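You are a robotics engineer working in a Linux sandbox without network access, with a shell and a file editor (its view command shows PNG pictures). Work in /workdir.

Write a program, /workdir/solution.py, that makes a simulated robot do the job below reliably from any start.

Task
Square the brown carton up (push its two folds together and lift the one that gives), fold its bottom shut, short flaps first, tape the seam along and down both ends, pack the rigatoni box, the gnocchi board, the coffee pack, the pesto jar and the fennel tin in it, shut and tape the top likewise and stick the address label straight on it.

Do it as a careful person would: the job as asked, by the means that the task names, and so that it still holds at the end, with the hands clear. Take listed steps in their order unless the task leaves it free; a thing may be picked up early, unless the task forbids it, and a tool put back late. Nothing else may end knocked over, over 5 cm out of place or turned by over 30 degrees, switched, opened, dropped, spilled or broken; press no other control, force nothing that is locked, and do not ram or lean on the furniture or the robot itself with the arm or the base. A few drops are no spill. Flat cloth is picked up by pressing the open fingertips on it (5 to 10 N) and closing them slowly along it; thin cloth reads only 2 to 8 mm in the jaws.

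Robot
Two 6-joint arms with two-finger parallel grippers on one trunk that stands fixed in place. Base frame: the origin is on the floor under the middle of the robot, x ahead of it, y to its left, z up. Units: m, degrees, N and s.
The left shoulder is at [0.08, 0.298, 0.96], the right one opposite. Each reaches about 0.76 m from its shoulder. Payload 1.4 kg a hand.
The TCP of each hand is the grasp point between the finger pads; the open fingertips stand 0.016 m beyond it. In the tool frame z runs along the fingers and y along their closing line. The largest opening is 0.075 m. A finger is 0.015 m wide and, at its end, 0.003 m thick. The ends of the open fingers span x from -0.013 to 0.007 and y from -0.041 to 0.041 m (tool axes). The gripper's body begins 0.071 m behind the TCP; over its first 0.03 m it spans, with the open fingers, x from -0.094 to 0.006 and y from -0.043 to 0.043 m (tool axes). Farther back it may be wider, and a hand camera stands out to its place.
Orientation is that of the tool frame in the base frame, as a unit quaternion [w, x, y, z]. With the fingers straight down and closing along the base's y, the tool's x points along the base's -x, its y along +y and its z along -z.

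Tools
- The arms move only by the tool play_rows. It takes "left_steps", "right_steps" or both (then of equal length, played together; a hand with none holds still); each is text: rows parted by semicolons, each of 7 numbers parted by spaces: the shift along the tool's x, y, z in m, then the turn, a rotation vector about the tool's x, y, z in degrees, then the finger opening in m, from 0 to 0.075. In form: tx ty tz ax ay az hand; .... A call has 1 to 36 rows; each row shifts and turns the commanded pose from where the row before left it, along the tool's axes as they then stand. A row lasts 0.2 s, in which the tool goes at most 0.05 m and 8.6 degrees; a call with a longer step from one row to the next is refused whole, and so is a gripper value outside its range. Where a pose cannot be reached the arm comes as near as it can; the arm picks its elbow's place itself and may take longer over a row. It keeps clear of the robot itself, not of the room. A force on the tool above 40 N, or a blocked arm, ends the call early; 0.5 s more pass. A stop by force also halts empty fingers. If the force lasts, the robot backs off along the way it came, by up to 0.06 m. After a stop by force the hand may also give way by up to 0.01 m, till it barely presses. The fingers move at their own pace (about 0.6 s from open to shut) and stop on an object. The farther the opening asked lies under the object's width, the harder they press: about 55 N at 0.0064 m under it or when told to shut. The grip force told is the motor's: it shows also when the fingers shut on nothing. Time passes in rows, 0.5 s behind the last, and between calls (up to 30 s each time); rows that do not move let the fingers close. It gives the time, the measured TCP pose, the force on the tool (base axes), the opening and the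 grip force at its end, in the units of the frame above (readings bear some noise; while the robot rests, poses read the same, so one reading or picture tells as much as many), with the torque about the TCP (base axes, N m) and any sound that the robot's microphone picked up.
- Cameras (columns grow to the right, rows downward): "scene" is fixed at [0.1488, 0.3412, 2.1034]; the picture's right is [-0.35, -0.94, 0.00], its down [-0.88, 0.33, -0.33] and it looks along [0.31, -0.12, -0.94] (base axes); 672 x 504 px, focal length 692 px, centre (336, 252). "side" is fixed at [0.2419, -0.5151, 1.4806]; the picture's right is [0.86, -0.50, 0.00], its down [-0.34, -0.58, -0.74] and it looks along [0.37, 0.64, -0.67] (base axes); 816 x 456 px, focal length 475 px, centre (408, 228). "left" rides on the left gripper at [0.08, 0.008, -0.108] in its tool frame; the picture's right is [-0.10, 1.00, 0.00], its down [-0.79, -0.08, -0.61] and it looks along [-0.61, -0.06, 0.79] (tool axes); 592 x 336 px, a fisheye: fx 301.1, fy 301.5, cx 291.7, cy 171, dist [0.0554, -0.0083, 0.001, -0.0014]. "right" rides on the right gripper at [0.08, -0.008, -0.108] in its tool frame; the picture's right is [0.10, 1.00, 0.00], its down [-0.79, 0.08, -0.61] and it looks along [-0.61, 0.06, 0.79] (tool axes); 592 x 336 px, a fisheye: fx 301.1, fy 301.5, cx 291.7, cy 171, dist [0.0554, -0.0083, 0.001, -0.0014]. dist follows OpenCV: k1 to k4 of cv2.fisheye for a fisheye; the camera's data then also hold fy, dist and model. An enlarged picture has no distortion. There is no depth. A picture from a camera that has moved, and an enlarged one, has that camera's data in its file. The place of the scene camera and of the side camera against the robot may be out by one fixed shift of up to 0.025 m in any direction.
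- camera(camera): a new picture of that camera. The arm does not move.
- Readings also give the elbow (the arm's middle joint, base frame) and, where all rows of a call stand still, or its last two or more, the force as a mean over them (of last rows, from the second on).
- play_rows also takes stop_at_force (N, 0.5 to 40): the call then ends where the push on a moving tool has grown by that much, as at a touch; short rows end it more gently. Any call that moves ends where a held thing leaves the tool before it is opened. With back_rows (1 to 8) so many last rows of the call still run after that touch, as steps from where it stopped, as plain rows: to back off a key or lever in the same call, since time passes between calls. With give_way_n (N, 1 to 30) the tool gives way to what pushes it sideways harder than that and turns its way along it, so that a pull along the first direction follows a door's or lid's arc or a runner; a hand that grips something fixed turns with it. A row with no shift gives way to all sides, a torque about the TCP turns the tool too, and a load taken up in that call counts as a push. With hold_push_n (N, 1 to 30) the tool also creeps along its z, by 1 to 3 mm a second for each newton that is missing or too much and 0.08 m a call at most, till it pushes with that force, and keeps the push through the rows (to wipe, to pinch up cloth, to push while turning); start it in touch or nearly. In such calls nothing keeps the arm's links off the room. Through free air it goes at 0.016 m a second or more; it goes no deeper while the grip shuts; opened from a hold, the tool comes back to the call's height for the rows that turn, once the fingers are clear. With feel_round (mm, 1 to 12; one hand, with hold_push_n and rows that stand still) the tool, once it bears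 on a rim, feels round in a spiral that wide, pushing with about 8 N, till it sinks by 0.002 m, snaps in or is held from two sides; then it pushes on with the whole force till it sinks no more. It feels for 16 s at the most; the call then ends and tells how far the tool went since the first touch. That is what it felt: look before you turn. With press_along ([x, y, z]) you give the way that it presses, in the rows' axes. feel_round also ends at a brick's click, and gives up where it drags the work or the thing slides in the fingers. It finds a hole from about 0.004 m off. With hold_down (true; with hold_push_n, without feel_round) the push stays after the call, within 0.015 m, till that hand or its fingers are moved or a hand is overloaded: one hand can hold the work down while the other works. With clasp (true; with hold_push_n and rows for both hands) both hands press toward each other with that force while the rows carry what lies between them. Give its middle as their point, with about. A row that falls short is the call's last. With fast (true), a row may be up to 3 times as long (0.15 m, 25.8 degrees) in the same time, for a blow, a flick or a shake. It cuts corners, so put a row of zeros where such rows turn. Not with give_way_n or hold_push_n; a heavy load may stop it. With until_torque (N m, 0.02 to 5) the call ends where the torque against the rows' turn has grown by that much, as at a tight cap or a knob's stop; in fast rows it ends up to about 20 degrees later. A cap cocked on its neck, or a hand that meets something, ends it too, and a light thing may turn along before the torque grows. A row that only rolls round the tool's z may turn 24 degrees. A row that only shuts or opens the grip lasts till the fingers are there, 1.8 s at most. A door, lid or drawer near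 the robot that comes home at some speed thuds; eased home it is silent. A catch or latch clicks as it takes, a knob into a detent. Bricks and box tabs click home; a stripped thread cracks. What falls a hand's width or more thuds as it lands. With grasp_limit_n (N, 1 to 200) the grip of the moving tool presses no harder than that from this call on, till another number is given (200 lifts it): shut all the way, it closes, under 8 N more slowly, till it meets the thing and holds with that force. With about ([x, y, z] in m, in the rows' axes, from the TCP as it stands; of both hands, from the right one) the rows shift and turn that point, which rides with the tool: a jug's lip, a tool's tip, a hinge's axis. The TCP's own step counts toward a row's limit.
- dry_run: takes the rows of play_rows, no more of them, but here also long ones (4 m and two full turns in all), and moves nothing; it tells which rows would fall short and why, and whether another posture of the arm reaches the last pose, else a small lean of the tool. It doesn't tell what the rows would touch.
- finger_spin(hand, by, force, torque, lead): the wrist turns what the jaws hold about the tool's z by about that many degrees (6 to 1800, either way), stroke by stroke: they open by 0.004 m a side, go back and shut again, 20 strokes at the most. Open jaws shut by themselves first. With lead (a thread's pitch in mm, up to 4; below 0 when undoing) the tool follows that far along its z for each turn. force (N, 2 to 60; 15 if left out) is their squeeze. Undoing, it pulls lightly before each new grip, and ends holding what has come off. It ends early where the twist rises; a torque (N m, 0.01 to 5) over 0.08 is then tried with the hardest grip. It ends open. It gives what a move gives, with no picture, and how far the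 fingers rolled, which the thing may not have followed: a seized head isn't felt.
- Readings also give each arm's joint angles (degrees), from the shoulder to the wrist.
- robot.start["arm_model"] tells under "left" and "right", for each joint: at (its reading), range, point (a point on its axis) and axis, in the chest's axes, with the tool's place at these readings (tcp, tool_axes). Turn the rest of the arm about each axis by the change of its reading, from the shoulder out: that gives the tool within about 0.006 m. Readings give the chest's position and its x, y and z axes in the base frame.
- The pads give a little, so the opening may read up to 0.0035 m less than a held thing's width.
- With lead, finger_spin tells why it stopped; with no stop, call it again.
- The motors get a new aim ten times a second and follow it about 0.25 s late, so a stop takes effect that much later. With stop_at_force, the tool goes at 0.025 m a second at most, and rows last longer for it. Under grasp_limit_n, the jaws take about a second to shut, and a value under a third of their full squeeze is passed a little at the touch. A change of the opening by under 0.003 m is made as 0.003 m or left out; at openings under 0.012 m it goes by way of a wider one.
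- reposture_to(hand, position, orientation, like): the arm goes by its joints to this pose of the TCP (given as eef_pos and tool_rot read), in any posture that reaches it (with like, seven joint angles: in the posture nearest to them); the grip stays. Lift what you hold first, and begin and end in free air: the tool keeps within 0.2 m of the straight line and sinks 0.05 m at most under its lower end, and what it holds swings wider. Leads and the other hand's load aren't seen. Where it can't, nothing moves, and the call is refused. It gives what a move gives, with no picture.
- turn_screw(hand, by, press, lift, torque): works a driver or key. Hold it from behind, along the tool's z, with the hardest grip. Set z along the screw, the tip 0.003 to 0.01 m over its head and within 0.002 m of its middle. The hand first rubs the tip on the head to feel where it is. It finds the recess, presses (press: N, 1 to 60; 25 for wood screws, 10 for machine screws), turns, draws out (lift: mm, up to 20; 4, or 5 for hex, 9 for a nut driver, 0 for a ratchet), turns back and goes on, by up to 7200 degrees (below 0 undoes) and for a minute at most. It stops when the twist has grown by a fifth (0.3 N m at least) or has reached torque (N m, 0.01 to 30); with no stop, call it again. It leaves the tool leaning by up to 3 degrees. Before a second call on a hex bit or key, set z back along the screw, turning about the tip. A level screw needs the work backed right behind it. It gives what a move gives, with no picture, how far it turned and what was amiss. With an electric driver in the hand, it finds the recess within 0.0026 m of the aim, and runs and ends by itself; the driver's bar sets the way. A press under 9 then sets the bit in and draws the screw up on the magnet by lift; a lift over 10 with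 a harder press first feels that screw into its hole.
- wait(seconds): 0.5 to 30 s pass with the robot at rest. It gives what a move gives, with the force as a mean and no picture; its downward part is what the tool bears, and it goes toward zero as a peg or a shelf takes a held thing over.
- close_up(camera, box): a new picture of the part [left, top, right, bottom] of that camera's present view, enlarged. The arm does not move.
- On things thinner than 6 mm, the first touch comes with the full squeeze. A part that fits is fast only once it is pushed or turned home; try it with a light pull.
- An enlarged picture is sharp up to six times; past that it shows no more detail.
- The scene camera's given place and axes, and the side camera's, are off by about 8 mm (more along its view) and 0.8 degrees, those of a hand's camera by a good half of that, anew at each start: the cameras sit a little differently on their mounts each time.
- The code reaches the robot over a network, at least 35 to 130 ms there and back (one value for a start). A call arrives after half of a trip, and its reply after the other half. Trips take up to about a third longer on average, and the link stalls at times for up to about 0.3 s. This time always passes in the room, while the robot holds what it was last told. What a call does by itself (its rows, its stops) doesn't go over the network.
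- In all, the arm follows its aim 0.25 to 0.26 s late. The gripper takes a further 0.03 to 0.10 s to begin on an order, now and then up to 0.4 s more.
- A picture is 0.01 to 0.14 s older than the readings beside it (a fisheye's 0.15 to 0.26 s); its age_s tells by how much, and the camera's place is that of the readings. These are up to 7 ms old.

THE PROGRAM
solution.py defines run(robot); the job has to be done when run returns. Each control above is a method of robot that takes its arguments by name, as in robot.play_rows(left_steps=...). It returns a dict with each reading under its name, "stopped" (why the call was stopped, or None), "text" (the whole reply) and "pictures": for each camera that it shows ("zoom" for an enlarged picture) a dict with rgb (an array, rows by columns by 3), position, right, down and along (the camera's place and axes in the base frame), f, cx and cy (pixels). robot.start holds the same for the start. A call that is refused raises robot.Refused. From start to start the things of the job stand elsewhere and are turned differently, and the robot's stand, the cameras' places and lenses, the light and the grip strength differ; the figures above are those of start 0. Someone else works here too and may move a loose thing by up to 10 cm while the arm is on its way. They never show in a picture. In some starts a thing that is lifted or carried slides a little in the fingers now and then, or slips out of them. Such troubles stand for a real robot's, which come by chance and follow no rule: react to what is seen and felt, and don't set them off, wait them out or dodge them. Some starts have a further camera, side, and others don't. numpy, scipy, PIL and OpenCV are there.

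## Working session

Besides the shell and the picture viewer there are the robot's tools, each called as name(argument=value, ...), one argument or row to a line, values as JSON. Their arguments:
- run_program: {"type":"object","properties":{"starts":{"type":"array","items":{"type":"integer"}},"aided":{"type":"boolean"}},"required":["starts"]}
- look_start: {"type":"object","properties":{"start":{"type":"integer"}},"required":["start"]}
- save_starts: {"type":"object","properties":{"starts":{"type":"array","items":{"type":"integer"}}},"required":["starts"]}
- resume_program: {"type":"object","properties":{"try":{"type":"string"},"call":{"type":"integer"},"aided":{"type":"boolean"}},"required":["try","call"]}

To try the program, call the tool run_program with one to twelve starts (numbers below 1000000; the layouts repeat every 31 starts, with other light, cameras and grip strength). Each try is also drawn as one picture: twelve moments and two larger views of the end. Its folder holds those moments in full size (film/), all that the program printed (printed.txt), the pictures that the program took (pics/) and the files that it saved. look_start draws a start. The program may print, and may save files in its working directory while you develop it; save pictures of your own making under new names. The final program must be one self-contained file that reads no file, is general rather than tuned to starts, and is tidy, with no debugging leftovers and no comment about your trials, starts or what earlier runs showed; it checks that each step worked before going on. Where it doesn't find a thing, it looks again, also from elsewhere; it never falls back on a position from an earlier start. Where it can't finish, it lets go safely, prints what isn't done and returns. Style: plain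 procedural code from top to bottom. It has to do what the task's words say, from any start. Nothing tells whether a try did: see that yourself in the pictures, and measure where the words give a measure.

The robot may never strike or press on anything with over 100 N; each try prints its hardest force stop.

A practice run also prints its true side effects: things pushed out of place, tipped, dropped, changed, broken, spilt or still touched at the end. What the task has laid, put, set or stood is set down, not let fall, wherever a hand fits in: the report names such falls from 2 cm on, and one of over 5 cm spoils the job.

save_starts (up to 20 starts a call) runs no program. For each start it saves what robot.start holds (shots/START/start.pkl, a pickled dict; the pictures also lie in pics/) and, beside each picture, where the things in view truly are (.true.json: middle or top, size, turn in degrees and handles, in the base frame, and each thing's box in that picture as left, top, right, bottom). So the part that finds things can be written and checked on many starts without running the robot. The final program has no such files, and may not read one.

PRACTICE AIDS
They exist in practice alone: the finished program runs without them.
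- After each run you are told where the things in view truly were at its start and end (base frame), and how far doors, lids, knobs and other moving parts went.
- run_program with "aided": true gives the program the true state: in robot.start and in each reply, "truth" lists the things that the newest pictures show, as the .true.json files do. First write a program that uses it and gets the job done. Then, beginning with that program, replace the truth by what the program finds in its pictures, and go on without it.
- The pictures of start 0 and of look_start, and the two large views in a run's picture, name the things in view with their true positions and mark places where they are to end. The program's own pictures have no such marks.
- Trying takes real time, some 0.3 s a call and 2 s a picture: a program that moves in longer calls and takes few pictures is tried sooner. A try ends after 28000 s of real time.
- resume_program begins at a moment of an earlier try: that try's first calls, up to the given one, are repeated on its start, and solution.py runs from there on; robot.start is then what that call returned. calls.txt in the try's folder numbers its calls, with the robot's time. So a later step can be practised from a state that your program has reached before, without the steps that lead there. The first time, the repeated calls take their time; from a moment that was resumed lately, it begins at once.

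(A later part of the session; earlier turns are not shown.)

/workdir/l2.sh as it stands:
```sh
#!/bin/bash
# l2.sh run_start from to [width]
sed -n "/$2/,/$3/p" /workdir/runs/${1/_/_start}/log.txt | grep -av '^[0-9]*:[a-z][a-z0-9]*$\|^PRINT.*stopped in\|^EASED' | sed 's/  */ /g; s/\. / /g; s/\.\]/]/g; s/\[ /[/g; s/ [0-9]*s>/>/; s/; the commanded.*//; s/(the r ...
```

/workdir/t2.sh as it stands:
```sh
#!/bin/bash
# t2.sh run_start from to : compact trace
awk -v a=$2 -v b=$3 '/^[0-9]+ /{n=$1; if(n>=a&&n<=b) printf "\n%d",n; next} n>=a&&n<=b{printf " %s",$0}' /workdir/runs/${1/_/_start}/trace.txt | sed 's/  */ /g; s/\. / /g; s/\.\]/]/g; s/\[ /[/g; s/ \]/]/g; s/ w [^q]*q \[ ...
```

```bash
cd /workdir; cat pack.py
```

```text
Grasp = namedtuple("Grasp", "tilt offset twist lean", defaults=(0.0, 0.0, 0.0))


def is_long(name):
    return len(GOODS[name].size) > 1


def grasp_height(name, grasp):
    """How high above the foot of one of the goods the TCP goes."""
    return max(0.6 * S.shapes[name].height, 0.016 * cos(grasp.tilt) + 0.0075 * abs(sin(grasp.tilt)) + 0.04 * abs(sin(grasp.lean)))


def round_good(name, at, grasp, back=0.0):
    """The open hand round one of the goods, or drawn back from there. The fingers are tilted toward its yaw."""
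    R = rz(at.yaw + grasp.twist) @ rx(grasp.lean) @ ry(-grasp.tilt) @ DOWN
    return Way(vec(*at.p[:2], TABLE + grasp_height(name, grasp)) + grasp.offset * rz(at.yaw) @ X - back * R @ Z, R, 0.075)


def packing_grasp(name):
    return Grasp(0, 0.02) if is_long(name) else Grasp(35)


def fetching_grasps(name):
    """Grasps for the left hand, each with a cost for how awkward it is."""
    length, low = GOODS[name].size[0], GOODS[name].height < 0.02
    tilts = (-30, -15, 0, 15, 30, 40, 44 if low else 50)
    if not is_long(name):
        return [(0.1 * abs(tilt - 20), Grasp(tilt)) for tilt in tilts] + [(6, Grasp(50, -0.01))]
    return [(0.1 * abs(tilt - 10) + 10 * abs(part) + 0.2 * abs(twist) + 0.25 * abs(lean), Grasp(tilt, part * length, twist, lean))
            for tilt in tilts for part in (0, -0.2, 0.2, -0.36) for twist in (0, 10, -10, 20, -20)
            for lean in ((0, 8, -8) if low else (0, 10, -10, 20, -20))]


def hindrance(hand, name, at, grasp):
    blocks = [*S.around, *room_blocks()[2:], *loose_blocks(name)]
    return strain([{hand: round_good(name, at, grasp, back)} for back in (0, 0.07)], blocks)


def best_grasp(hand, name, at, grasps):
    """Gives what hinders the best grasp, the thing with the yaw along which it is taken, and that grasp."""
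    outward = bearing(at.p - vec(0.06, 0.3 * SIDE[hand], 0))
    if len(S.shapes[name].size) == 1:
        yaws = outward + np.arange(-120, 121, 20)
    else:
        yaws = at.yaw + np.arange(0, 360, 180 if is_long(name) else 90)
    at, grasp = cheapest([(cost + 0.02 * abs(wrap(yaw - outward)), (at._replace(yaw=yaw), grasp)) for yaw in yaws for cost, grasp in grasps],
                         lambda choice: 2 * hindrance(hand, name, *choice))[1]
    return hindrance(hand, name, at, grasp), at, grasp


def handover_spot(box, name, at, grasp):
    """A free place beside the carton where the left hand can set the thing down and the right hand can take it, after its cost."""
    def extra(spot):
        cost = 3000 * max(0, 0.01 + GOODS[name].size[0] / 2 - gaps(spot.p, S.around + loose_blocks(name)))
        cost += hindrance("left", name, spot, grasp._replace(twist=0, lean=0)) if cost < 60 else 0
        return cost + sum(best_grasp("right", name, spot._replace(p=spot.p + slip), [(0, packing_grasp(name))])[0] if cost < 60 else 500
                          for slip in (vec(0.008, 0.008, 0), vec(0, -0.008, 0)))

    spots = [Find(vec(x, box.c[1] + HALF_LONG + y, at.p[2]), yaw, 0) for x in np.arange(max(0.3, S.edge + 0.055), 0.49, 0.02)
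             for y in np.arange(0.07, 0.2, 0.02) for yaw in range(-160, 121, 20)]
    return cheapest([(20 * np.linalg.norm(spot.p - vec(0.38, 0.05, at.p[2])) + 30 * max(0, S.edge + 0.11 - spot.p[0])
                      + 0.02 * abs(spot.yaw + 20), spot) for spot in spots], extra)


def in_slot(box, name, far, level, up=0.0, grip=None):
    """The right hand with one of the goods in the carton: long ones on the right, round ones on the left, in two rows."""
    grasp, lean = packing_grasp(name), 20 * far
    height = CARD + level + grasp_height(name, grasp) * cos(lean) + 0.026 * sin(lean)
    return Way(on(box, 0.037 if far else -0.021, -0.006 if is_long(name) else 0.066, height - WALL + up),
               box.F @ ry(-lean) @ tool(90, grasp.tilt), grip)


def packing(box):
    return [{"right": in_slot(box, name, far, 0, up)} for name in ("coffee pack", "pesto jar") for far in (0, 1) for up in (0, 0.22)]


def packing_spot():
    return free_spot(standing((0.43, -0.17), 0, lower=SHUT), lambda at: packing(at) + holding(at))


def next_slot(name):
    """Whether it goes into the far row, and on what level. The board shares a row with one of the other long things."""
    before = [other for other in S.packed if is_long(other) == is_long(name)]
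    if len(before) == 2 or before == ["gnocchi board"]:
        return len(before) == 1, 0 if before[0] == "gnocchi board" and len(before) == 2 else GOODS[before[-1]].height
    return not before, 0


def lies_inside(box, name):
    pic = snap("scene", box.c, 0.2)
    return max(find_good(pic, S.shapes[name], box.c, (0.07, 0.1), TABLE + level).score for level in (CARD, 0.04)) > 1.1


def find_goods(box, errands):
    """Gives the goods that are seen on the table, and notes those that have slipped into the carton."""
    pic, unseen = spot_goods([name for name in reversed(GOODS) if name not in S.packed])
    if S.carried in unseen and lies_inside(box, S.carried):
        S.packed.append(S.carried)
        del S.goods[S.carried]
    lost = [name for name in unseen if name not in S.packed and not seek_good(pic, name, errands[name])]
    go_to_rest()
    return [name for name in reversed(GOODS) if name not in S.packed + lost]


def take_good(hand, name, at, grasp):
    """Goes to one of the goods, makes sure that it still lies there, and grips it."""
    over = round_good(name, at, grasp, 0.07)
    travel({hand: raised(over, max(0.03, (1.0 if hand == "right" else 0.92) - over.p[2]))})
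    play({hand: [over]}, rest=1)
    seen = find_good(snap(hand), S.shapes[name], at.p, 0.03)
    along, across, _ = (seen.p - at.p) @ rz(at.yaw)
    log(hand[0], name[:3], '%.1f/%.0f/%.0f' % (seen.score, 1000 * along, 1000 * across))
    turned = is_long(name) and abs(sin(seen.yaw - at.yaw)) > 0.3
    if seen.score < 0.55 or abs(across) > 0.018 or abs(along) > 0.026 or turned:
        doubt(at.p, name)
    else:
        at = at._replace(p=at.p + np.clip(across, -0.01, 0.01) * rz(at.yaw) @ Y)
    play({hand: [round_good(name, at, grasp, back) for back in (0.05, 0)]}, step=0.012, rest=1)
    if pose(hand)[0][2] > S.cmd[hand].p[2] + 0.01:
        raise Stopped("the fingers did not get round the " + name)
    play({hand: [S.cmd[hand]._replace(grip=0)]}, rest=1, grasp_limit_n=18)
    if width(hand) < 0.03:
        raise Stopped("the %s is not in the jaws" % name)
    S.load[hand], S.sources[hand] = (1.0, ZERO), S.cmd[hand]


def let_go(hand, opening):
    unload(hand)
    play({hand: [S.cmd[hand]._replace(grip=opening)]}, rest=2, grasp_limit_n=200)


def hand_over(box, name, at, grasp):
    """The left hand brings one of the goods to where the right hand can take it."""
    level, spot = grasp._replace(twist=0, lean=0), handover_spot(box, name, at, grasp)[1]
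    take_good("left", name, at, grasp)
    start, end = S.cmd["left"], round_good(name, spot, level)._replace(grip=0)
    play({"left": [raised(start, 0.03)]}, step=0.015)
    inward = (start.p - vec(0.06, 0.3, start.p[2])) / (start.p[0] - 0.06)
    clear = raised(start, 0.03)._replace(p=start.p + 0.03 * Z - max(0, start.p[0] + 0.12 - S.bounds[0]) * inward)
    blocks = loose_blocks(name)
    path = [blend(S.cmd["left"], clear, t) for t in (0.5, 1)] + swing_path("left", raised(end, 0.03), clear)
    if blocks and any(leeway("left", way, blocks) < 0.01 or gaps(way.p * vec(1, 1, 0) + TABLE * Z, blocks) < 0.11 for way in path[:-1]):
        path = [raised(way, 0.05) for way in [S.cmd["left"], *path]]
    play({"left": path + [raised(end, 0.026)]}, step=0.025, swing=6)
    set_down("left", end)
    S.goods[name] = spot
    let_go("left", 0.075)
    play({"left": [drawn_back(S.cmd["left"], 0.05), raised(drawn_back(S.cmd["left"], 0.06), 0.12)]})


def hooking(name, at, pulled=0.0, up=0.0):
    """The shut left fingers, leaning over the far edge of one of the goods."""
    outward = bearing(at.p - vec(0.06, 0.3, 0))
    across = rz(at.yaw) @ Y * np.sign(cos(at.yaw + 90 - outward))
    along = -rz(at.yaw) @ X * np.sign(cos(at.yaw - outward))
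    edge = at.p + 0.026 * across + 0.015 * along if is_long(name) else at.p + 0.026 * rz(outward) @ X
    return tip(edge + (0.014 - pulled) * rz(outward) @ X + (up - 0.003) * Z, tool(outward, 50), 0)


def draw_nearer(name):
    at = S.goods[name]
    travel({"left": hooking(name, at, 0.05, 0.12)})
    play({"left": [hooking(name, at, 0, 0.03)]})
    play({"left": [hooking(name, at), hooking(name, at, 0.08)]}, step=0.01)
    peek('hooked', c=at.p, half=0.2)
    play({"left": [hooking(name, at, 0.07, 0.02), hooking(name, at, 0.1, 0.15)]})
    S.goods[name] = at._replace(p=at.p - 0.06 * unit((at.p - vec(0.06, 0.3, 0)) * vec(1, 1, 0)))


def stow(box, name, at, grasp):
    """The right hand takes one of the goods and sets it down in the carton."""
    take_good("right", name, at, grasp)
    S.carried, (far, level) = name, next_slot(name)
    start, high = S.cmd["right"], box.c[2] + FLAP + 0.055
    end = in_slot(box, name, far, level)
    play({"right": [raised(start, 0.02)]}, step=0.012)
    play({"right": [raised(start, high - start.p[2])]})
    play({"right": swing_path("right", raised(end, high - end.p[2]))}, step=0.025, swing=6, rest=1)
    play({"right": [raised(end, 0.03)]}, step=0.018)
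    set_down("right", end)
    log('in', ((pose("right")[0] - end.p) * 1000).round(0))
    if pose("right")[0][2] > end.p[2] + 0.02:
        raise Stopped("the %s did not get down into the carton" % name)
    S.packed.append(name)
    del S.goods[name]
    let_go("right", min(0.075, width("right") + 0.014))
    play({"right": [raised(end, 0.05), raised(end, high - end.p[2])]}, step=0.02)


def pack_goods(box):
    """Packs the goods, the nearest first. Each move begins with a new look."""
    errands, S.carried = dict.fromkeys(GOODS, 0), None
    while len(S.packed) < len(GOODS):
        seen = [name for name in find_goods(box, errands) if errands[name] < 8]
        if len(S.packed) == len(GOODS):
            break
        need(seen, "not packed: " + ", ".join(name for name in GOODS if name not in S.packed))
        again = fit_carton([snap("scene", middle_of(box), 0.25)], box)
        if again.support < 0.6 or np.linalg.norm(again.box.c - box.c) > 0.007 or abs(heading(again.box.F) - heading(box.F)) > 2.5:
            box = locate(box).box
            box = bring_carton(box, packing_spot())
            go_to_rest()
        board_waits = not any(map(is_long, S.packed)) and not errands["gnocchi board"]
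        seen.sort(key=lambda name: np.linalg.norm(S.goods[name].p - vec(0.06, 0.3, 0)) + 0.3 * (name == "gnocchi board" and board_waits))
        plans = {name: best_grasp("right", name, S.goods[name], [(0, packing_grasp(name))]) for name in seen}
        name = next((name for name in seen if plans[name][0] < 3 + 4 * errands[name] and not (name == "gnocchi board" and board_waits)), None)
        if name:
            tried(stow, box, name, *plans[name][1:])
        else:
            plans = {name: best_grasp("left", name, S.goods[name], fetching_grasps(name)) for name in seen}
            name = cheapest([(max(3, plans[name][0]), name) for name in seen],
                            lambda name: max(0, handover_spot(box, name, *plans[name][1:])[0] - 8))[1]
            log('plan', name[:3], '%.0f' % plans[name][0]) if plans[name][0] > 3 else None
            if plans[name][0] > 6 and errands[name] < 3 and strain([{"left": hooking(name, S.goods[name])}]) < 25:
                tried(draw_nearer, name)
            else:
                tried(hand_over, box, name, *plans[name][1:])
        errands[name] += 1
    return locate(box).box


def at_label(at, dip, back=0.0, up=0.0, grip=0.03):
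    """The right hand, lying flat, with the near end of the label between its fingertips."""
    return tip(at.p - (0.045 + back) * rz(at.yaw) @ X + up * Z, tool(at.yaw, 90 - dip, 90), grip)


def label_place(box):
    return Find(on(box, 0.041, 0, CARD), heading(box.F) + 90, 0)


def on_label(box, along, up=0.0, newtons=0.0, across=0.0, grip=0.0):
    return tip(on(box, 0.041 + across, along, CARD + 0.004 + up), box.F @ tool(0, 42), grip, -newtons * Z)


def fetching_label(back=0.0):
    dip = next((dip for dip in range(5, 40, 5) if to_spare("right", at_label(S.label, dip, 0.03)) > 2), 40)
    return [at_label(S.label, dip + 20, 0.07, 0.1), at_label(S.label, dip + 5, 0.04), at_label(S.label, dip, back),
            at_label(S.label, dip + 5, 0.03, 0.012, None), at_label(S.label, dip + 15, 0.08, 0.1, None)]


def labelling(box):
    return [{"right": at_label(label_place(box), 18, 0, 0.009, 0)}, {"right": at_label(label_place(box), 22, 0.04, 0.02, 0)},
            {"left": on_label(box, 0.04)}, {"left": on_label(box, -0.05)}, *holding(box)]


def in_the_way(box):
    """How many millimetres of room the shut carton takes from the hand that fetches the label."""
    shut = [block(box.c, heading(box.F), 2 * HALF_WIDE, 2 * HALF_LONG, box.c[2])]
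    return 1000 * max(0, 0.025 - min(leeway("right", way, shut) for way in fetching_label()))


def labelling_spot():
    return free_spot(standing((0.46, -0.04), -15, SHUT, SHUT), labelling, (0, -10, 10), in_the_way if S.label else lambda box: 0)


def look_for_label():
    """Finds the label on its feeder with the scene camera or, failing that, with the right hand's."""
    go_to_rest()
    rough = find_label(snap("scene"), (0.65, -0.3), (0.22, 0.22), LABEL_LEVEL)
    found = find_label(snap("scene", rough.p, 0.15), rough.p, 0.02, LABEL_LEVEL)
    near = S.label.p if S.label else vec(S.edge + 0.45, -0.27, LABEL_LEVEL)
    for shift in (0, 0.1, -0.1):
        log('label', versus('address label', found))
        if found.score > 1.3:
            break
        found = find_label(look_at("right", near + shift * Y, 0.27, (-30, 0, 30), S.around), near + shift * Y, 0.12, LABEL_LEVEL)
    need(found.score > 1.3, "the label was not found")
    return found


def take_label(back):
    """Pinches the label's free end, so much nearer to its edge than usual, and peels it off the feeder."""
    high, before, there, off, away = fetching_label(back)
    travel({"right": high})
    play({"right": [before]}, step=0.02, rest=1)
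    seen = find_label(snap("scene", S.label.p, 0.15), S.label.p, 0.03, LABEL_LEVEL)
    log('still %.2f %.0f' % (seen.score, 1000 * np.linalg.norm(seen.p - S.label.p)))
    if seen.score < 0.9 or np.linalg.norm(seen.p - S.label.p) > 0.008:
        doubt(S.label.p, "label")
    play({"right": [there]}, step=0.008, rest=1)
    play({"right": [there._replace(grip=0)]}, rest=3, grasp_limit_n=200)
    log('label w', width("right"))
    peek('pinch', c=S.label.p, half=0.2)
    if width("right") > 0.002:
        play({"right": [there, before]}, step=0.012)
        raise Stopped("the jaws have caught the label's feeder")
    play({"right": [off, away]}, step=0.01, rest=1)
    left = find_label(snap("scene", S.label.p, 0.15), S.label.p, 0.01, LABEL_LEVEL)
    log('left %.2f' % left.score)
    peek('taken', c=S.label.p, half=0.25)
    if left.score > 1.2:
        raise Stopped("the label is still on its feeder")


def dab(box, along, across=0.0, grip=0.0):
    """Waypoints that lift the left fingers off the label and press them on it at another place."""
    here = S.cmd["left"]
    return [here._replace(push=ZERO), raised(here, 0.012)] + [on_label(box, along, up, push, across, grip) for up, push in ((0.012, 0), (0, 0), (0, 10))]


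def stick_label(box):
    """Lays the label's far end on the flap, lowers the rest, and presses it on with the left hand."""
    at = label_place(box)
    play({"right": swing_path("right", at_label(at, 18, -0.02, 0.11, None)), "left": swing_path("left", on_label(box, 0.12, 0.1))}, step=0.02, swing=5, rest=2)
    peek('label0', c=at.p, half=0.2)
    play({"right": [at_label(at, 18, 0.102 * (cos(slope) - 1), 0.102 * sin(slope), None) for slope in (42, 32, 22, 12, 5)]}, step=0.008, rest=1)
    peek('label1', c=at.p, half=0.2)
    play({"left": [on_label(box, 0.035, 0.03)]})
    for along in (0.035, 0.005):
        play({"left": dab(box, along)}, step=0.008, rest=1)
    peek('label2', c=at.p, half=0.2)
    play({"right": [at_label(at, 18, 0, 0.011, 0.008), at_label(at, 20, 0.03, 0.012, 0.008)]}, step=0.006, rest=1)
    peek('label3', c=at.p, half=0.2)
    play({"right": [at_label(at, 35, 0.1, 0.08, 0.008)]})
    for place in ((-0.025, 0, 0), (-0.048, 0, 0), (0, 0.024, 0.075), (0, -0.024, 0.075)):
        play({"left": dab(box, *place)}, step=0.012, rest=1)
    play({"left": [on_label(box, 0, up, 0, -0.024, 0.075) for up in (0, 0.12)]}, step=0.02)


def put_label_on(box):
    for back in (0, 0, 0.005, -0.005, 0.008):
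        S.label = look_for_label()
        box = bring_carton(locate(box).box, labelling_spot())
        mark('label')
        if tried(take_label, back):
            tried(stick_label, box)
            break
    at = label_place(locate(box).box)
    inspect(box, 'end')
    go_to_rest()
    found = find_label(snap("scene", at.p, 0.15), at.p, 0.05, at.p[2])
    log('stuck %.2f' % found.score, ((found.p - at.p) @ box.F * 1000).round(0), '%.1f' % wrap(found.yaw - at.yaw))
    need(found.score > 1.2 and abs(wrap(2 * (found.yaw - at.yaw))) < 20, "the label is not seen straight on the carton")


def run(robot):
    begin(robot)
    steps = [("squaring the carton up", square_up), ("standing it bottom up", stand_on_flaps), ("folding the bottom", fold_flaps),
             ("taping the bottom", tape_bottom), ("turning it over", turn_upright), ("packing", pack_goods),
             ("folding the top", fold_flaps), ("taping the top", tape_top), ("sticking the label on", put_label_on)]
    try:
        box = study_carton()
        survey(box)
        while steps:
            S.box = box
            mark('s%d' % (9 - len(steps)))
            box = steps[0][1](box)
            del steps[0]
    except (Unfinished, Stopped, ValueError, robot.Refused) as why:
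        print("Not done (%s): %s." % (why, ", ".join(name for name, _ in steps)))
        log(*[f.name for f in traceback.extract_tb(why.__traceback__)][1:5])
        with suppress(robot.Refused):
            back_off()
    with suppress(Stopped, robot.Refused):
        go_to_rest()
```

```bash
cd /workdir; cat mot.py plan.py
```

```text
STIFFNESS = vec(380, 430, 230, 23, 13, 11)
TIP = vec(-0.003, 0.0, 0.016)
ZERO = np.zeros(3)
Way = namedtuple("Way", "p R grip push", defaults=(None, ZERO))


class State:
    """What the program knows: the robot, its last reply and the commanded poses."""


class Stopped(Exception):
    """A move did not get through."""


class Unfinished(Exception):
    """A step of the job cannot be done."""


S = State()


def read_pose(hand):
    w = S.last[hand + "_tool_rot"]
    return vec(*S.last[hand + "_eef_pos"]), Rot.from_quat([w[1], w[2], w[3], w[0]]).as_matrix()


def offset_pose(hand, p, R, offsets):
    """The pose that the tool has when the joints stand so many degrees further."""
    q = solve_arm(hand, p, R)[0]
    p0, R0 = arm_points(hand, q)[4:]
    p1, R1 = arm_points(hand, q + offsets)[4:]
    return p + p1 - p0, R1 @ R0.T @ R


def true_pose(hand, p, R, errors):
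    """Where the tool is when it reads so. The errors begin with six of the joints and three of the arm's place."""
    p, R = offset_pose(hand, p, R, errors[:6])
    return p + errors[6:9], R


def pose(hand):
    return true_pose(hand, *read_pose(hand), S.errors[hand])


def width(hand):
    return S.last[hand + "_grip_width"]


def call(tool, **args):
    reply = getattr(S.robot, tool)(**args)
    if "left_eef_pos" in reply:
        S.last = reply
    S.heard += "".join(line for line in reply["text"].splitlines() if line.startswith("heard"))
    return reply


def begin(robot):
    S.robot, S.last = robot, robot.start
    S.errors = {"left": np.zeros(15), "right": np.zeros(15), "scene": np.zeros(6)}
    S.white, S.adrift, S.sources, S.heard = {}, set(), {}, ""
    S.load = {h: (0.0, ZERO) for h in SIDE}
    S.point, S.into = {h: TIP for h in SIDE}, ZERO
    S.first = {h: read_pose(h) for h in SIDE}
    S.sent = dict(S.first)
    S.goods, S.shapes, S.packed, S.label, S.around, S.doubted = {}, dict(GOODS), [], None, [], ZERO
    S.gun, S.gun_home, S.gun_taken, S.firmer = None, None, False, 0
    S.edge, S.bounds = 0.0, vec(0.55, 0.44)
    S.cmd = {h: Way(*pose(h), 0.075) for h in SIDE}


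def tool(azimuth, tilt=0.0, roll=0.0):
    """Tool axes: fingers down, leant by tilt so that they point along the azimuth, rolled about themselves."""
    return rz(azimuth) @ ry(-tilt) @ DOWN @ rz(roll)


def tip(p, R, grip=None, push=ZERO):
    """The waypoint that puts the middle between the fingertips at p."""
    return Way(p - R @ TIP, R, grip, push)


def blend(a, b, t):
    return Way(a.p + t * (b.p - a.p), a.R @ turn(t * turn_of(a.R.T @ b.R)), b.grip, a.push + t * (b.push - a.push))


def eased(hand, p, R, spare=3.0):
    """The pose, turned about the working point or drawn in as little as keeps the joints off their ends."""
    point = p + R @ S.point[hand]
    for _ in range(40):
        q = solve_arm(hand, point - R @ S.point[hand], R)[0]
        allowed = np.clip(q, LIMITS[:, 0] + spare, LIMITS[:, 1] - spare)
        shoulder, _, pitch, _, _, R = arm_points(hand, allowed)
        if q[2] < 28:
            axis = np.cross(pitch - point, shoulder - point)
            if np.linalg.norm(axis) > 0.04:
                R = turn(unit(axis)) @ R
            else:
                point = point + 0.002 * unit(shoulder - point)
        elif np.abs(q - allowed).max() < 1:
            break
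    return point - R @ S.point[hand], R


def command(hand, way):
    """The pose to ask for, so that the soft joints come to rest at the waypoint under its push and the load."""
    bend = np.zeros(6)
    weight, centre = S.load[hand]
    if weight or way.push.any():
        q = solve_arm(hand, way.p, way.R)[0]
        near = [arm_points(hand, q + d)[4:] for d in np.vstack([np.zeros(6), 0.1 * np.eye(6)])]
        work = np.array([(p + R @ S.point[hand]) @ way.push + (p + R @ centre)[2] * weight for p, R in near])
        bend = np.degrees((work[1:] - work[0]) / np.radians(0.1) / STIFFNESS)
    errors = S.errors[hand]
    return eased(hand, *offset_pose(hand, way.p - errors[6:9], way.R, bend - errors[:6]))


def play(paths, step=0.03, swing=7.0, rest=0, **options):
    """Takes each hand through its list of waypoints; the lists run in step."""
    rows = {h: [] for h in paths}
    at = {h: S.cmd[h] for h in paths}
    sent = {h: S.sent[h] for h in paths}
    for k in range(max(len(w) for w in paths.values())):
        goal, n = {}, 1
        for h, ways in paths.items():
            g = Way(*ways[min(k, len(ways) - 1)])
            goal[h] = g._replace(grip=at[h].grip) if g.grip is None else g
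            (p0, R0), sent[h] = sent[h], command(h, g)
            n = max(n, np.linalg.norm(sent[h][0] - p0) / step, np.linalg.norm(turn_of(R0.T @ sent[h][1])) / swing)
        n = int(np.ceil(n - 1e-6))
        for h in paths:
            rows[h] += [blend(at[h], goal[h], (i + 1) / n) for i in range(n)]
        at = goal
    for h in rows:
        rows[h] += [rows[h][-1]] * rest
    for k in range(0, len(rows[h]), 36):
        for h in rows:
            text = []
            for way in rows[h][k:k + 36]:
                (p0, R0), (p1, R1) = S.sent[h], command(h, way)
                shift, spin = R0.T @ (p1 - p0), turn_of(R0.T @ R1)
                part = 1 / max(1.0, np.linalg.norm(shift) / 0.049, np.linalg.norm(spin) / 8.5)
                text.append("%.5f %.5f %.5f %.3f %.3f %.3f %.4f" % (*(part * shift), *(part * spin), way.grip))
                S.sent[h], S.cmd[h] = (p0 + R0 @ (part * shift), R0 @ turn(part * spin)), way
            options[h + "_steps"] = ";".join(text)
        reply = call("play_rows", **options)
        if reply["stopped"] or "out of reach" in reply["text"]:
            for h in SIDE:
                S.sent[h], S.cmd[h] = read_pose(h), Way(*pose(h), S.cmd[h].grip)
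            S.adrift = set(SIDE)
            raise Stopped(reply["stopped"] or "out of reach")


def contact(hand, way=None):
    """Where the hand's working point is, or would be at a waypoint."""
    p, R = pose(hand) if way is None else way[:2]
    return p + R @ S.point[hand]


def effort(hand):
    """The force that the working point exerts, judged by how far it lags behind its waypoint."""
    way = S.cmd[hand]
    q = solve_arm(hand, way.p, way.R)[0]
    near = np.array([contact(hand, arm_points(hand, q + d)[4:]) for d in np.vstack([np.zeros(6), 0.1 * np.eye(6)])])
    lever = (near[1:] - near[0]) / np.radians(0.1)
    softness = lever.T @ (lever / STIFFNESS[:, None]) + 0.0006 * np.eye(3)
    return way.push + np.linalg.solve(softness, contact(hand, way) - contact(hand))


def guide(hand, ways, most=3.0, **options):
    """Like play for one hand, but makes up for what holds it back. Along its push the hand follows the surface."""
    for way in ways:
        into, drag = unit(way.push), effort(hand)
        for normal in (S.into, into):
            drag = drag - normal * (normal @ drag)
        drag *= min(1.0, most / (np.linalg.norm(drag) + 1e-9))
        depth = np.clip(into @ (contact(hand) - contact(hand, way)), -0.012, 0.012) if S.into @ into > 0.9 else 0.0
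        S.into = into
        play({hand: [way._replace(p=way.p + depth * into, push=way.push + drag)]}, **options)


def raised(way, by, grip=None):
    return Way(way.p + by * Z, way.R, grip)


def drawn_back(way, by):
    return Way(way.p - by * way.R @ Z, way.R, way.grip)


def joint_path(hand, *postures):
    """Waypoints along which the joints turn evenly from one posture to the next."""
    postures = [solve_arm(hand, *S.cmd[hand][:2])[0], *postures]
    return [Way(*arm_points(hand, a + t * (b - a))[4:], 0.075)
            for a, b in zip(postures, postures[1:]) for t in np.linspace(0.25, 1, 4)]


def swing_path(hand, goal, start=None, n=6):
    """Waypoints along which the joints turn evenly. The working point goes round the shoulder and rises early or sinks late."""
    start, axis = start or S.cmd[hand], vec(0.06, 0.3 * SIDE[hand], 0)
    q0, q1 = (solve_arm(hand, *eased(hand, *way[:2]))[0] for way in (start, goal))
    a, b = (contact(hand, way) - axis for way in (start, goal))
    angle, ways = wrap(bearing(b) - bearing(a)), []
    for t in np.arange(1, n) / n:
        point = axis + rz(t * angle) @ (a + t * (rz(-angle) @ b - a)) + t * (1 - t) * abs(b[2] - a[2]) * Z
        R = arm_points(hand, q0 + t * (q1 - q0))[5]
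        ways.append(Way(point - R @ S.point[hand], R, goal.grip))
    return ways + [goal]


def travel(goals, rest=0):
    """Takes the hands through free air. One that was stopped on an earlier move is given its place afresh."""
    play({h: swing_path(h, way) for h, way in goals.items()}, step=0.035, rest=rest)
    for hand in S.adrift & set(goals):
        x, y, z, w = Rot.from_matrix(S.sent[hand][1]).as_quat().tolist()
        call("reposture_to", hand=hand, position=S.sent[hand][0].tolist(), orientation=[w, x, y, z])
        S.adrift.remove(hand)


CAMERA = vec(0.08, 0, -0.108)
REST, ASIDE = vec(8, -55, 130, 75, 90, 0), vec(50, -20, 100, 45, 90, 0)
ROLLER, HUB, HANDLE, GUN_MASS = 0.012, vec(-0.099, 0.06, 0), vec(-0.193, 0.036, -0.003), vec(-0.113, 0.045, 0)


def block(middle, yaw, length, breadth, top, bottom=TABLE):
    return vec(middle[0], middle[1], (top + bottom) / 2), rz(yaw), vec(length, breadth, top - bottom) / 2


STAND = block((0, 0), 0, 0.316, 0.86, 0.893, 0.82)


def loose_blocks(without=None):
    """The goods on the table, the label's feeder and the tape gun."""
    blocks = [block(at.p, at.yaw, S.shapes[name].size[0], S.shapes[name].size[-1], at.p[2])
              for name, at in S.goods.items() if name != without]
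    if S.label:
        blocks.append(block(S.label.p + 0.026 * rz(S.label.yaw) @ X, S.label.yaw, 0.15, 0.14, 0.82))
    if S.gun:
        G = rz(S.gun.yaw)
        blocks += [block(S.gun.p, S.gun.yaw, 0.11, 0.11, 0.8), block(S.gun.p + G @ vec(-0.04, -0.035, 0), S.gun.yaw, 0.32, 0.06, 0.8)]
    return blocks


def room_blocks():
    """The table, the robot's stand, all that lies to the left of the goods, and the leaflet's place behind them."""
    return [block((0.5, 0), 0, 3, 3, TABLE, 0), STAND,
            block((0.5, S.bounds[1] + 0.5), 0, 3, 1, 2), block((S.bounds[0] + 0.5, 0.11), 0, 1, 0.46, 1.0)]


def carton_block(box):
    return block(box.c, heading(box.F), 2 * HALF_WIDE + 0.01, 2 * HALF_LONG + 0.01, box.c[2] + FLAP * cos(min(box.upper)))


def gaps(points, blocks):
    """How far each point is from the nearest block."""
    middle, F, half = (np.array(part) for part in zip(*blocks))
    d = np.abs(np.einsum("...mj,mjk->...mk", points[..., None, :] - middle, F)) - half
    return (np.linalg.norm(np.maximum(d, 0), axis=-1) + np.minimum(d.max(-1), 0)).min(-1)


def to_spare(hand, way):
    """How many degrees the joints have left at a waypoint; below 0, it is out of reach."""
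    errors = S.errors[hand]
    q, spare = solve_arm(hand, way.p - errors[6:9], way.R)
    return min(spare + 3, (q - errors[:6] - LIMITS[:, 0]).min(), (LIMITS[:, 1] - q + errors[:6]).min(), q[2] - 24 + min(spare, 0))


def strain(pairs, blocks=()):
    """How many degrees the joints lack for these waypoints of the hands, plus the millimetres that they lack in room."""
    total = 0.0
    for hand, way in (item for pair in pairs for item in pair.items()):
        points, radii = arm_balls(hand, way)
        elbow_bound = ramp(points[-1, 0], [-0.05, 0.15], [0.38, S.bounds[1]])
        from_stand = (gaps(points, [STAND]) - radii).min()
        lacks = [0.028 - from_stand, 3 * (0.021 - from_stand), points[-1, 1] + radii[-1] - elbow_bound]
        if blocks:
            lacks.append(0.012 - (gaps(points, blocks) - radii).min())
        total += max(0, 3 - to_spare(hand, way)) + 1000 * np.maximum(0, lacks).sum()
    return total


def cheapest(options, extra):
    """Of pairs of a cost and a choice, the one that costs least when the extra cost of its choice is added."""
    best = (np.inf, None)
    for cost, choice in sorted(options, key=lambda option: option[0]):
        if cost < best[0]:
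            best = min(best, (cost + extra(choice), choice), key=lambda option: option[0])
    return best


def arm_balls(hand, way):
    """The arm from its elbow on, as middles and radii."""
    q = solve_arm(hand, way.p, way.R)[0]
    shoulder, elbow, pitch, wrist, _, _ = arm_points(hand, q)
    half = (0.075 if way.grip is None else way.grip) / 2
    fingers = [(x, s * y, z, r) for s in (1, -1) for x, y, z, r in
               ((0.003, half + 0.001, 0.012, 0.003), (-0.009, half + 0.001, 0.012, 0.003), (-0.004, half + 0.006, -0.015, 0.007),
                (-0.03, half + 0.006, -0.015, 0.007), (-0.012, half + 0.022, -0.058, 0.009), (-0.07, half + 0.022, -0.058, 0.009),
                (-0.005, 0.035, -0.083, 0.012), (-0.083, 0.035, -0.083, 0.012))]
    own = np.array(fingers + [(-0.044, 0, -0.125, 0.032), (-0.044, 0, -0.166, 0.035), (*CAMERA, 0.022)])
    motor = wrist + 0.065 * unit(np.cross(np.cross(Z, pitch - shoulder), pitch - wrist))
    points = np.vstack([way.p + own[:, :3] @ way.R.T, motor, np.linspace(pitch, elbow, 5)])
    return points, np.r_[own[:, 3], 0.03, [0.042] * 5]


def leeway(hand, way, blocks):
    """The room between the arm and the blocks."""
    points, radii = arm_balls(hand, way)
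    return (gaps(points, blocks) - radii).min()


def get_to(goals, rest=0):
    """Like travel, with a second try after backing off."""
    if not tried(travel, goals, rest):
        travel(goals, rest)


def look_at(hand, target, distance, azimuths, blocks=()):
    """Takes a picture of the target with the hand's camera, from as steeply above as the arm allows."""
    blocks, now = [*blocks, *room_blocks(), *loose_blocks()], solve_arm(hand, *S.cmd[hand][:2])[0]

    def view(azimuth, tilt):
        R = tool(azimuth, tilt - 20)
        way = Way(target - distance * tool(azimuth, tilt) @ Z - R @ CAMERA, R, 0.075)
        swing = np.abs(solve_arm(hand, way.p, R)[0] - now).max()
        return tilt + 0.1 * swing + 9999 * max(0, 0.025 - leeway(hand, way, blocks)) + 50 * strain([{hand: way}]), way

    get_to({hand: min((view(a, t) for a in azimuths for t in range(0, 61, 10)), key=lambda v: v[0])[1]}, rest=1)
    return snap(hand)


def free_spot(ideal, work, yaws=(0,), extra=lambda box: 0, inset=0.09):
    """The carton as near to the ideal as it stands well on the table, is clear of other things, and lets the hands work."""
    shifts, options = np.arange(-0.18, 0.181, 0.01), []
    moves = np.stack(np.meshgrid(shifts, shifts, [0.0]), -1).reshape(-1, 3)
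    for yaw in yaws:
        box = moved(ideal, (0, 0, yaw))
        rim = np.array([on(box, a * HALF_WIDE, b * HALF_LONG, up) for a in np.linspace(-1, 1, 11) for b in np.linspace(-1, 1, 15)
                        for up in np.linspace(-WALL, FLAP, 11)]) * vec(1, 1, 0) + (TABLE + 0.01) * Z
        gap = np.array([gaps(moves + point, loose_blocks()) for point in np.unique(rim.round(3), axis=0)]).min(0)
        short = np.maximum(S.edge + inset - middle_of(box)[0], 0.19 - rim[:, 0].min()) - moves[:, 0]
        cramp = 10 * np.maximum(0, 0.02 - gap) + 30 * np.maximum(0, 0.012 - gap) + 20 * np.maximum(0, short)
        costs = np.linalg.norm(moves, axis=1) + 0.002 * abs(yaw) + cramp
        options += [(costs[k], moved(box, moves[k])) for k in np.argsort(costs)[:500]]
    return cheapest(options, lambda box: 0.008 * (strain(work(box), loose_blocks()) + extra(box)))[1]


def watch(box):
    """Puts both hands up beside the carton, with their cameras on it."""
    middle = middle_of(box)
    get_to({h: tip(vec(min(middle[0] - 0.07, 0.36), middle[1] + 0.21 * s, middle[2] + 0.17), tool(-65 * s, 28), 0.075)
            for h, s in SIDE.items()}, rest=1)


def carton_pictures(box):
    return [snap("scene", middle_of(box), 0.25), snap("left"), snap("right")]


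def go_to_rest():
    rest = {h: Way(*arm_points(h, REST)[4:], 0.075) for h in SIDE}
    away = {h: way for h, way in rest.items() if np.linalg.norm(way.p - S.cmd[h].p) > 0.001 or h in S.adrift}
    if away:
        get_to(away)


def best_fit(pics, guesses, reach, turns=(0,)):
    """The best fit that begins at one of the guesses or, while none is good, within the reach of them."""
    steps = np.arange(-reach, reach + 0.01, 0.06)
    shifts = [(x, y, a) for a in turns for x in steps for y in steps] + [(0, 0, 20), (0, 0, -20)]
    fits = []
    for shift in sorted(shifts, key=lambda shift: np.linalg.norm(shift * vec(1, 1, 0.004))):
        fits += [fit_carton(pics, moved(box, shift)) for box in guesses]
        if max(fit.support for fit in fits) > 0.78:
            break
    return max(fits, key=lambda fit: fit.support)


def locate(*guesses):
    """Looks where the carton is and how it stands. If it isn't near a guess, looks for it with the arms out of the way."""
    watch(guesses[0])
    fit = best_fit(carton_pictures(guesses[0]), guesses, 0.06)
    if fit.support < 0.66:
        go_to_rest()
        scene = snap("scene", middle_of(guesses[0]), 0.4)
        rough = best_fit([scene], guesses, 0.18, (0, 30, -30)).box
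        watch(rough)
        fit = best_fit([scene, snap("left"), snap("right")], [rough, *guesses], 0.06)
        need(fit.support > 0.45, "the carton is not to be seen as it should stand")
    S.around = [carton_block(fit.box)]
    return fit
```

```bash
cd /workdir; ./l2.sh 075_112 '<turn1' END 2500; echo; ./t2.sh 075_112 520 536 330; echo; ./l2.sh 075_115 '<s8' END 2500; echo; ./l2.sh 075_113 '<s5' '<s6' 1500; ls runs/075_start112 | head -50
```

```text
<turn1 478>|gun 1.47 1.16 12|gun 1.63 1.33 5|handle 1.44 [-2 -10] -1.0 1.0|sight 0.90 [1 -10]|edge 18|up [-6 25 25]|on [-3 37 23]|sunk 1|end [-3 -1 -5]|over [-1 14 -14]|far wall [-8 -6 -15]|!! 525 heard: snap|cut 52 -6|!! 526 right hand out of reach, approached as far as the arm can: row 6 (row 6: the arm would meet the other a|527:STOP |PRINT 527 out of reach|!! 531 the left upper arm leant on something, up to 7 N|!! 532 right hand out of reach, approached as far as the arm can: row 5 (row 5: the arm would meet the other a|533:STOP |gun 0.37 0.45 188|gun 0.33 0.55 41|gun 0.32 0.55 41|gun 0.17 0.10 33|gun 0.38 0.28 53|gun 0.24 0.55 49|gun 0.30 0.31 81|PRINT 551 Not done: the tape gun does not lie as it lay.|L555 47,-1/50 s0.90 off [10 -7]|L566 43,-11/52 s0.90|<turn1 566>|gun 0.34 0.47 185|gun 0.30 0.45 63|gun 0.28 0.45 63|gun 0.17 0.11 33|gun 0.34 0.35 44|gun 0.24 0.57 49|gun 0.38 0.26 76|PRINT 579 Not done (the tape gun was not found): taping the top, sticking the label on.|tape_top tape_seam tried fetch_gun|END 585 1086.8

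520 l [.496 .053 .858] e [0 3 -8] ff [-3 2 -22] F [0 0 21] r [.352 .089 .837] e [0 -10 2] ff [5 -4 -1] F [-3 -2 -4]  ['heard: rip']
521 r [.357 .085 .828] e [-1 -2 4] ff [7 -3 -2] F [-4 2 -1]  ['heard: rip']
522 r [.357 .085 .814] e [-1 -1 4] ff [7 -3 -2] F [-4 2 0]
523 r [.357 .085 .8] e [-1 -1 3] ff [7 -3 -2] F [-5 2 -1]  ['heard: rip']
525 r [.355 .086 .798] e [1 -1 5] ff [3 -3 0] F [-2 8 -4]  ['heard: snap']
526 r [.318 .117 .904] e [8 -8 -95] ff [0 0 0] F [0 2 -1]  ['right hand out of reach, approached as far as the arm can: row 6 (row 6: the arm would meet the other arm; short by .008 m and 1.0 degrees)']
529 l [.496 .056 .85] e [-1 -1 0] ff [0 0 0] F [-1 0 22]
530 l [.501 .119 .986] e [-4 -2 -34] ff [0 0 0] F [-9 1 -2]
531 r [.326 .108 .889] e [7 -26 3] ff [0 0 0] F [3 -1 -13]  ['the left upper arm leant on something, up to 7 N']
532 r [.533 -.189 .971] e [-161 253 -56] ff [0 0 0] F [0 0 -7]  ['right hand out of reach, approached as far as the arm can: row 5 (row 5: the arm would meet the other arm; short by .004 m and 1.0 degrees)', 'the left upper arm leant on something, up to 11 N']
534 r [.319 .154 1.088] e [1 -2 9] ff [0 0 0] F [0 1 -2]
535 r [.259 .125 1.127] e [2 -1 9] ff [0 0 0] F [0 2 -3]
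536 l [.176 .284 .99] e [2 1 1] ff [0 0 0] F [0 -2 1] r [.176 -.284 .99] e [2 -1 4] ff [0 0 0] F [0 2 0]

<s8 556>|label add 1.78|L562 50,8/-16 s0.97|<label 562>|still 1.78 0|!! 566 the right wrist leant on something, up to 6 N|!! 567 the right wrist leant on something, up to 6 N|label w 0.0|left 1.78|PRINT 571 the label is still on its feeder|label add 1.78|L583 50,8/-21 s0.97|L594 50,8/-19 s0.98|<label 594>|still 1.78 0|!! 598 the right wrist leant on something, up to 8 N|!! 599 the right wrist leant on something, up to 5 N|label w 0.0|!! 601 the right wrist leant on something, up to 4 N|left 1.78|PRINT 603 the label is still on its feeder|label add 1.78|L615 50,8/-24 s0.97|L626 50,8/-19 s0.97|<label 626>|!! 628 the right wrist leant on something, up to 7 N|still 1.78 1|!! 630 the right wrist leant on something, up to 10 N|label w 0.0|left 1.78|PRINT 635 the label is still on its feeder|label add 1.78|L647 50,8/-23 s0.97|L658 50,8/-19 s0.97|<label 658>|still 1.78 1|!! 662 the right wrist leant on something, up to 7 N|label w 0.0|left 1.78|PRINT 667 the label is still on its feeder|label add 1.78|L679 51,8/-22 s0.97|L690 50,8/-18 s0.97|<label 690>|!! 692 the right wrist leant on something, up to 5 N|still 1.78 1|!! 694 the right wrist leant on something, up to 7 N|label w 0.0|left 1.78|PRINT 699 the label is still on its feeder|L708 51,8/-21 s0.95|stuck 0.61 [71 -34 0] 14.8|PRINT 713 Not done (the label is not seen straight on the carton): sticking the label on.|put_label_on need|END 714 1316.4

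<s5 258>|r fen 1.4/16/-4|in [-1 -2 -4]|r pes 1.7/3/-3|in [-1 -2 -3]|l rig 1.4/-11/3|r rig 1.3/-0/-1|in [9 -6 6]|l cof 1.6/0/-1|r cof 1.3/-2/-2|in [-1 1 -5]|l gno 1.5/-12/10|r gno 1.4/-0/-3|in [-2 1 -2]|L399 41,-17/0 s0.91|<s6 399>
calls.txt
film
film.png
loc_063.pkl
loc_077.pkl
loc_089.pkl
loc_100.pkl
loc_112.pkl
loc_152.pkl
loc_163.pkl
loc_224.pkl
loc_235.pkl
loc_252.pkl
loc_264.pkl
loc_404.pkl
loc_415.pkl
loc_419.pkl
loc_427.pkl
loc_467.pkl
loc_478.pkl
loc_555.pkl
loc_566.pkl
log.txt
mark_s0.pkl
mark_s1.pkl
mark_s2.pkl
mark_s3.pkl
mark_s4.pkl
mark_s5.pkl
mark_s6.pkl
mark_s7.pkl
mark_turn0.pkl
mark_turn1.pkl
p104_hang.pkl
p104_hang.png
p193_half.pkl
p193_half.png
p208_down.pkl
p208_down.png
p244_hang.pkl
p244_hang.png
p256_hang.pkl
p256_hang.png
p508_half.pkl
p508_half.png
p523_down.pkl
p523_down.png
p526_STOP.pkl
p526_STOP.png
p532_STOP.pkl
```

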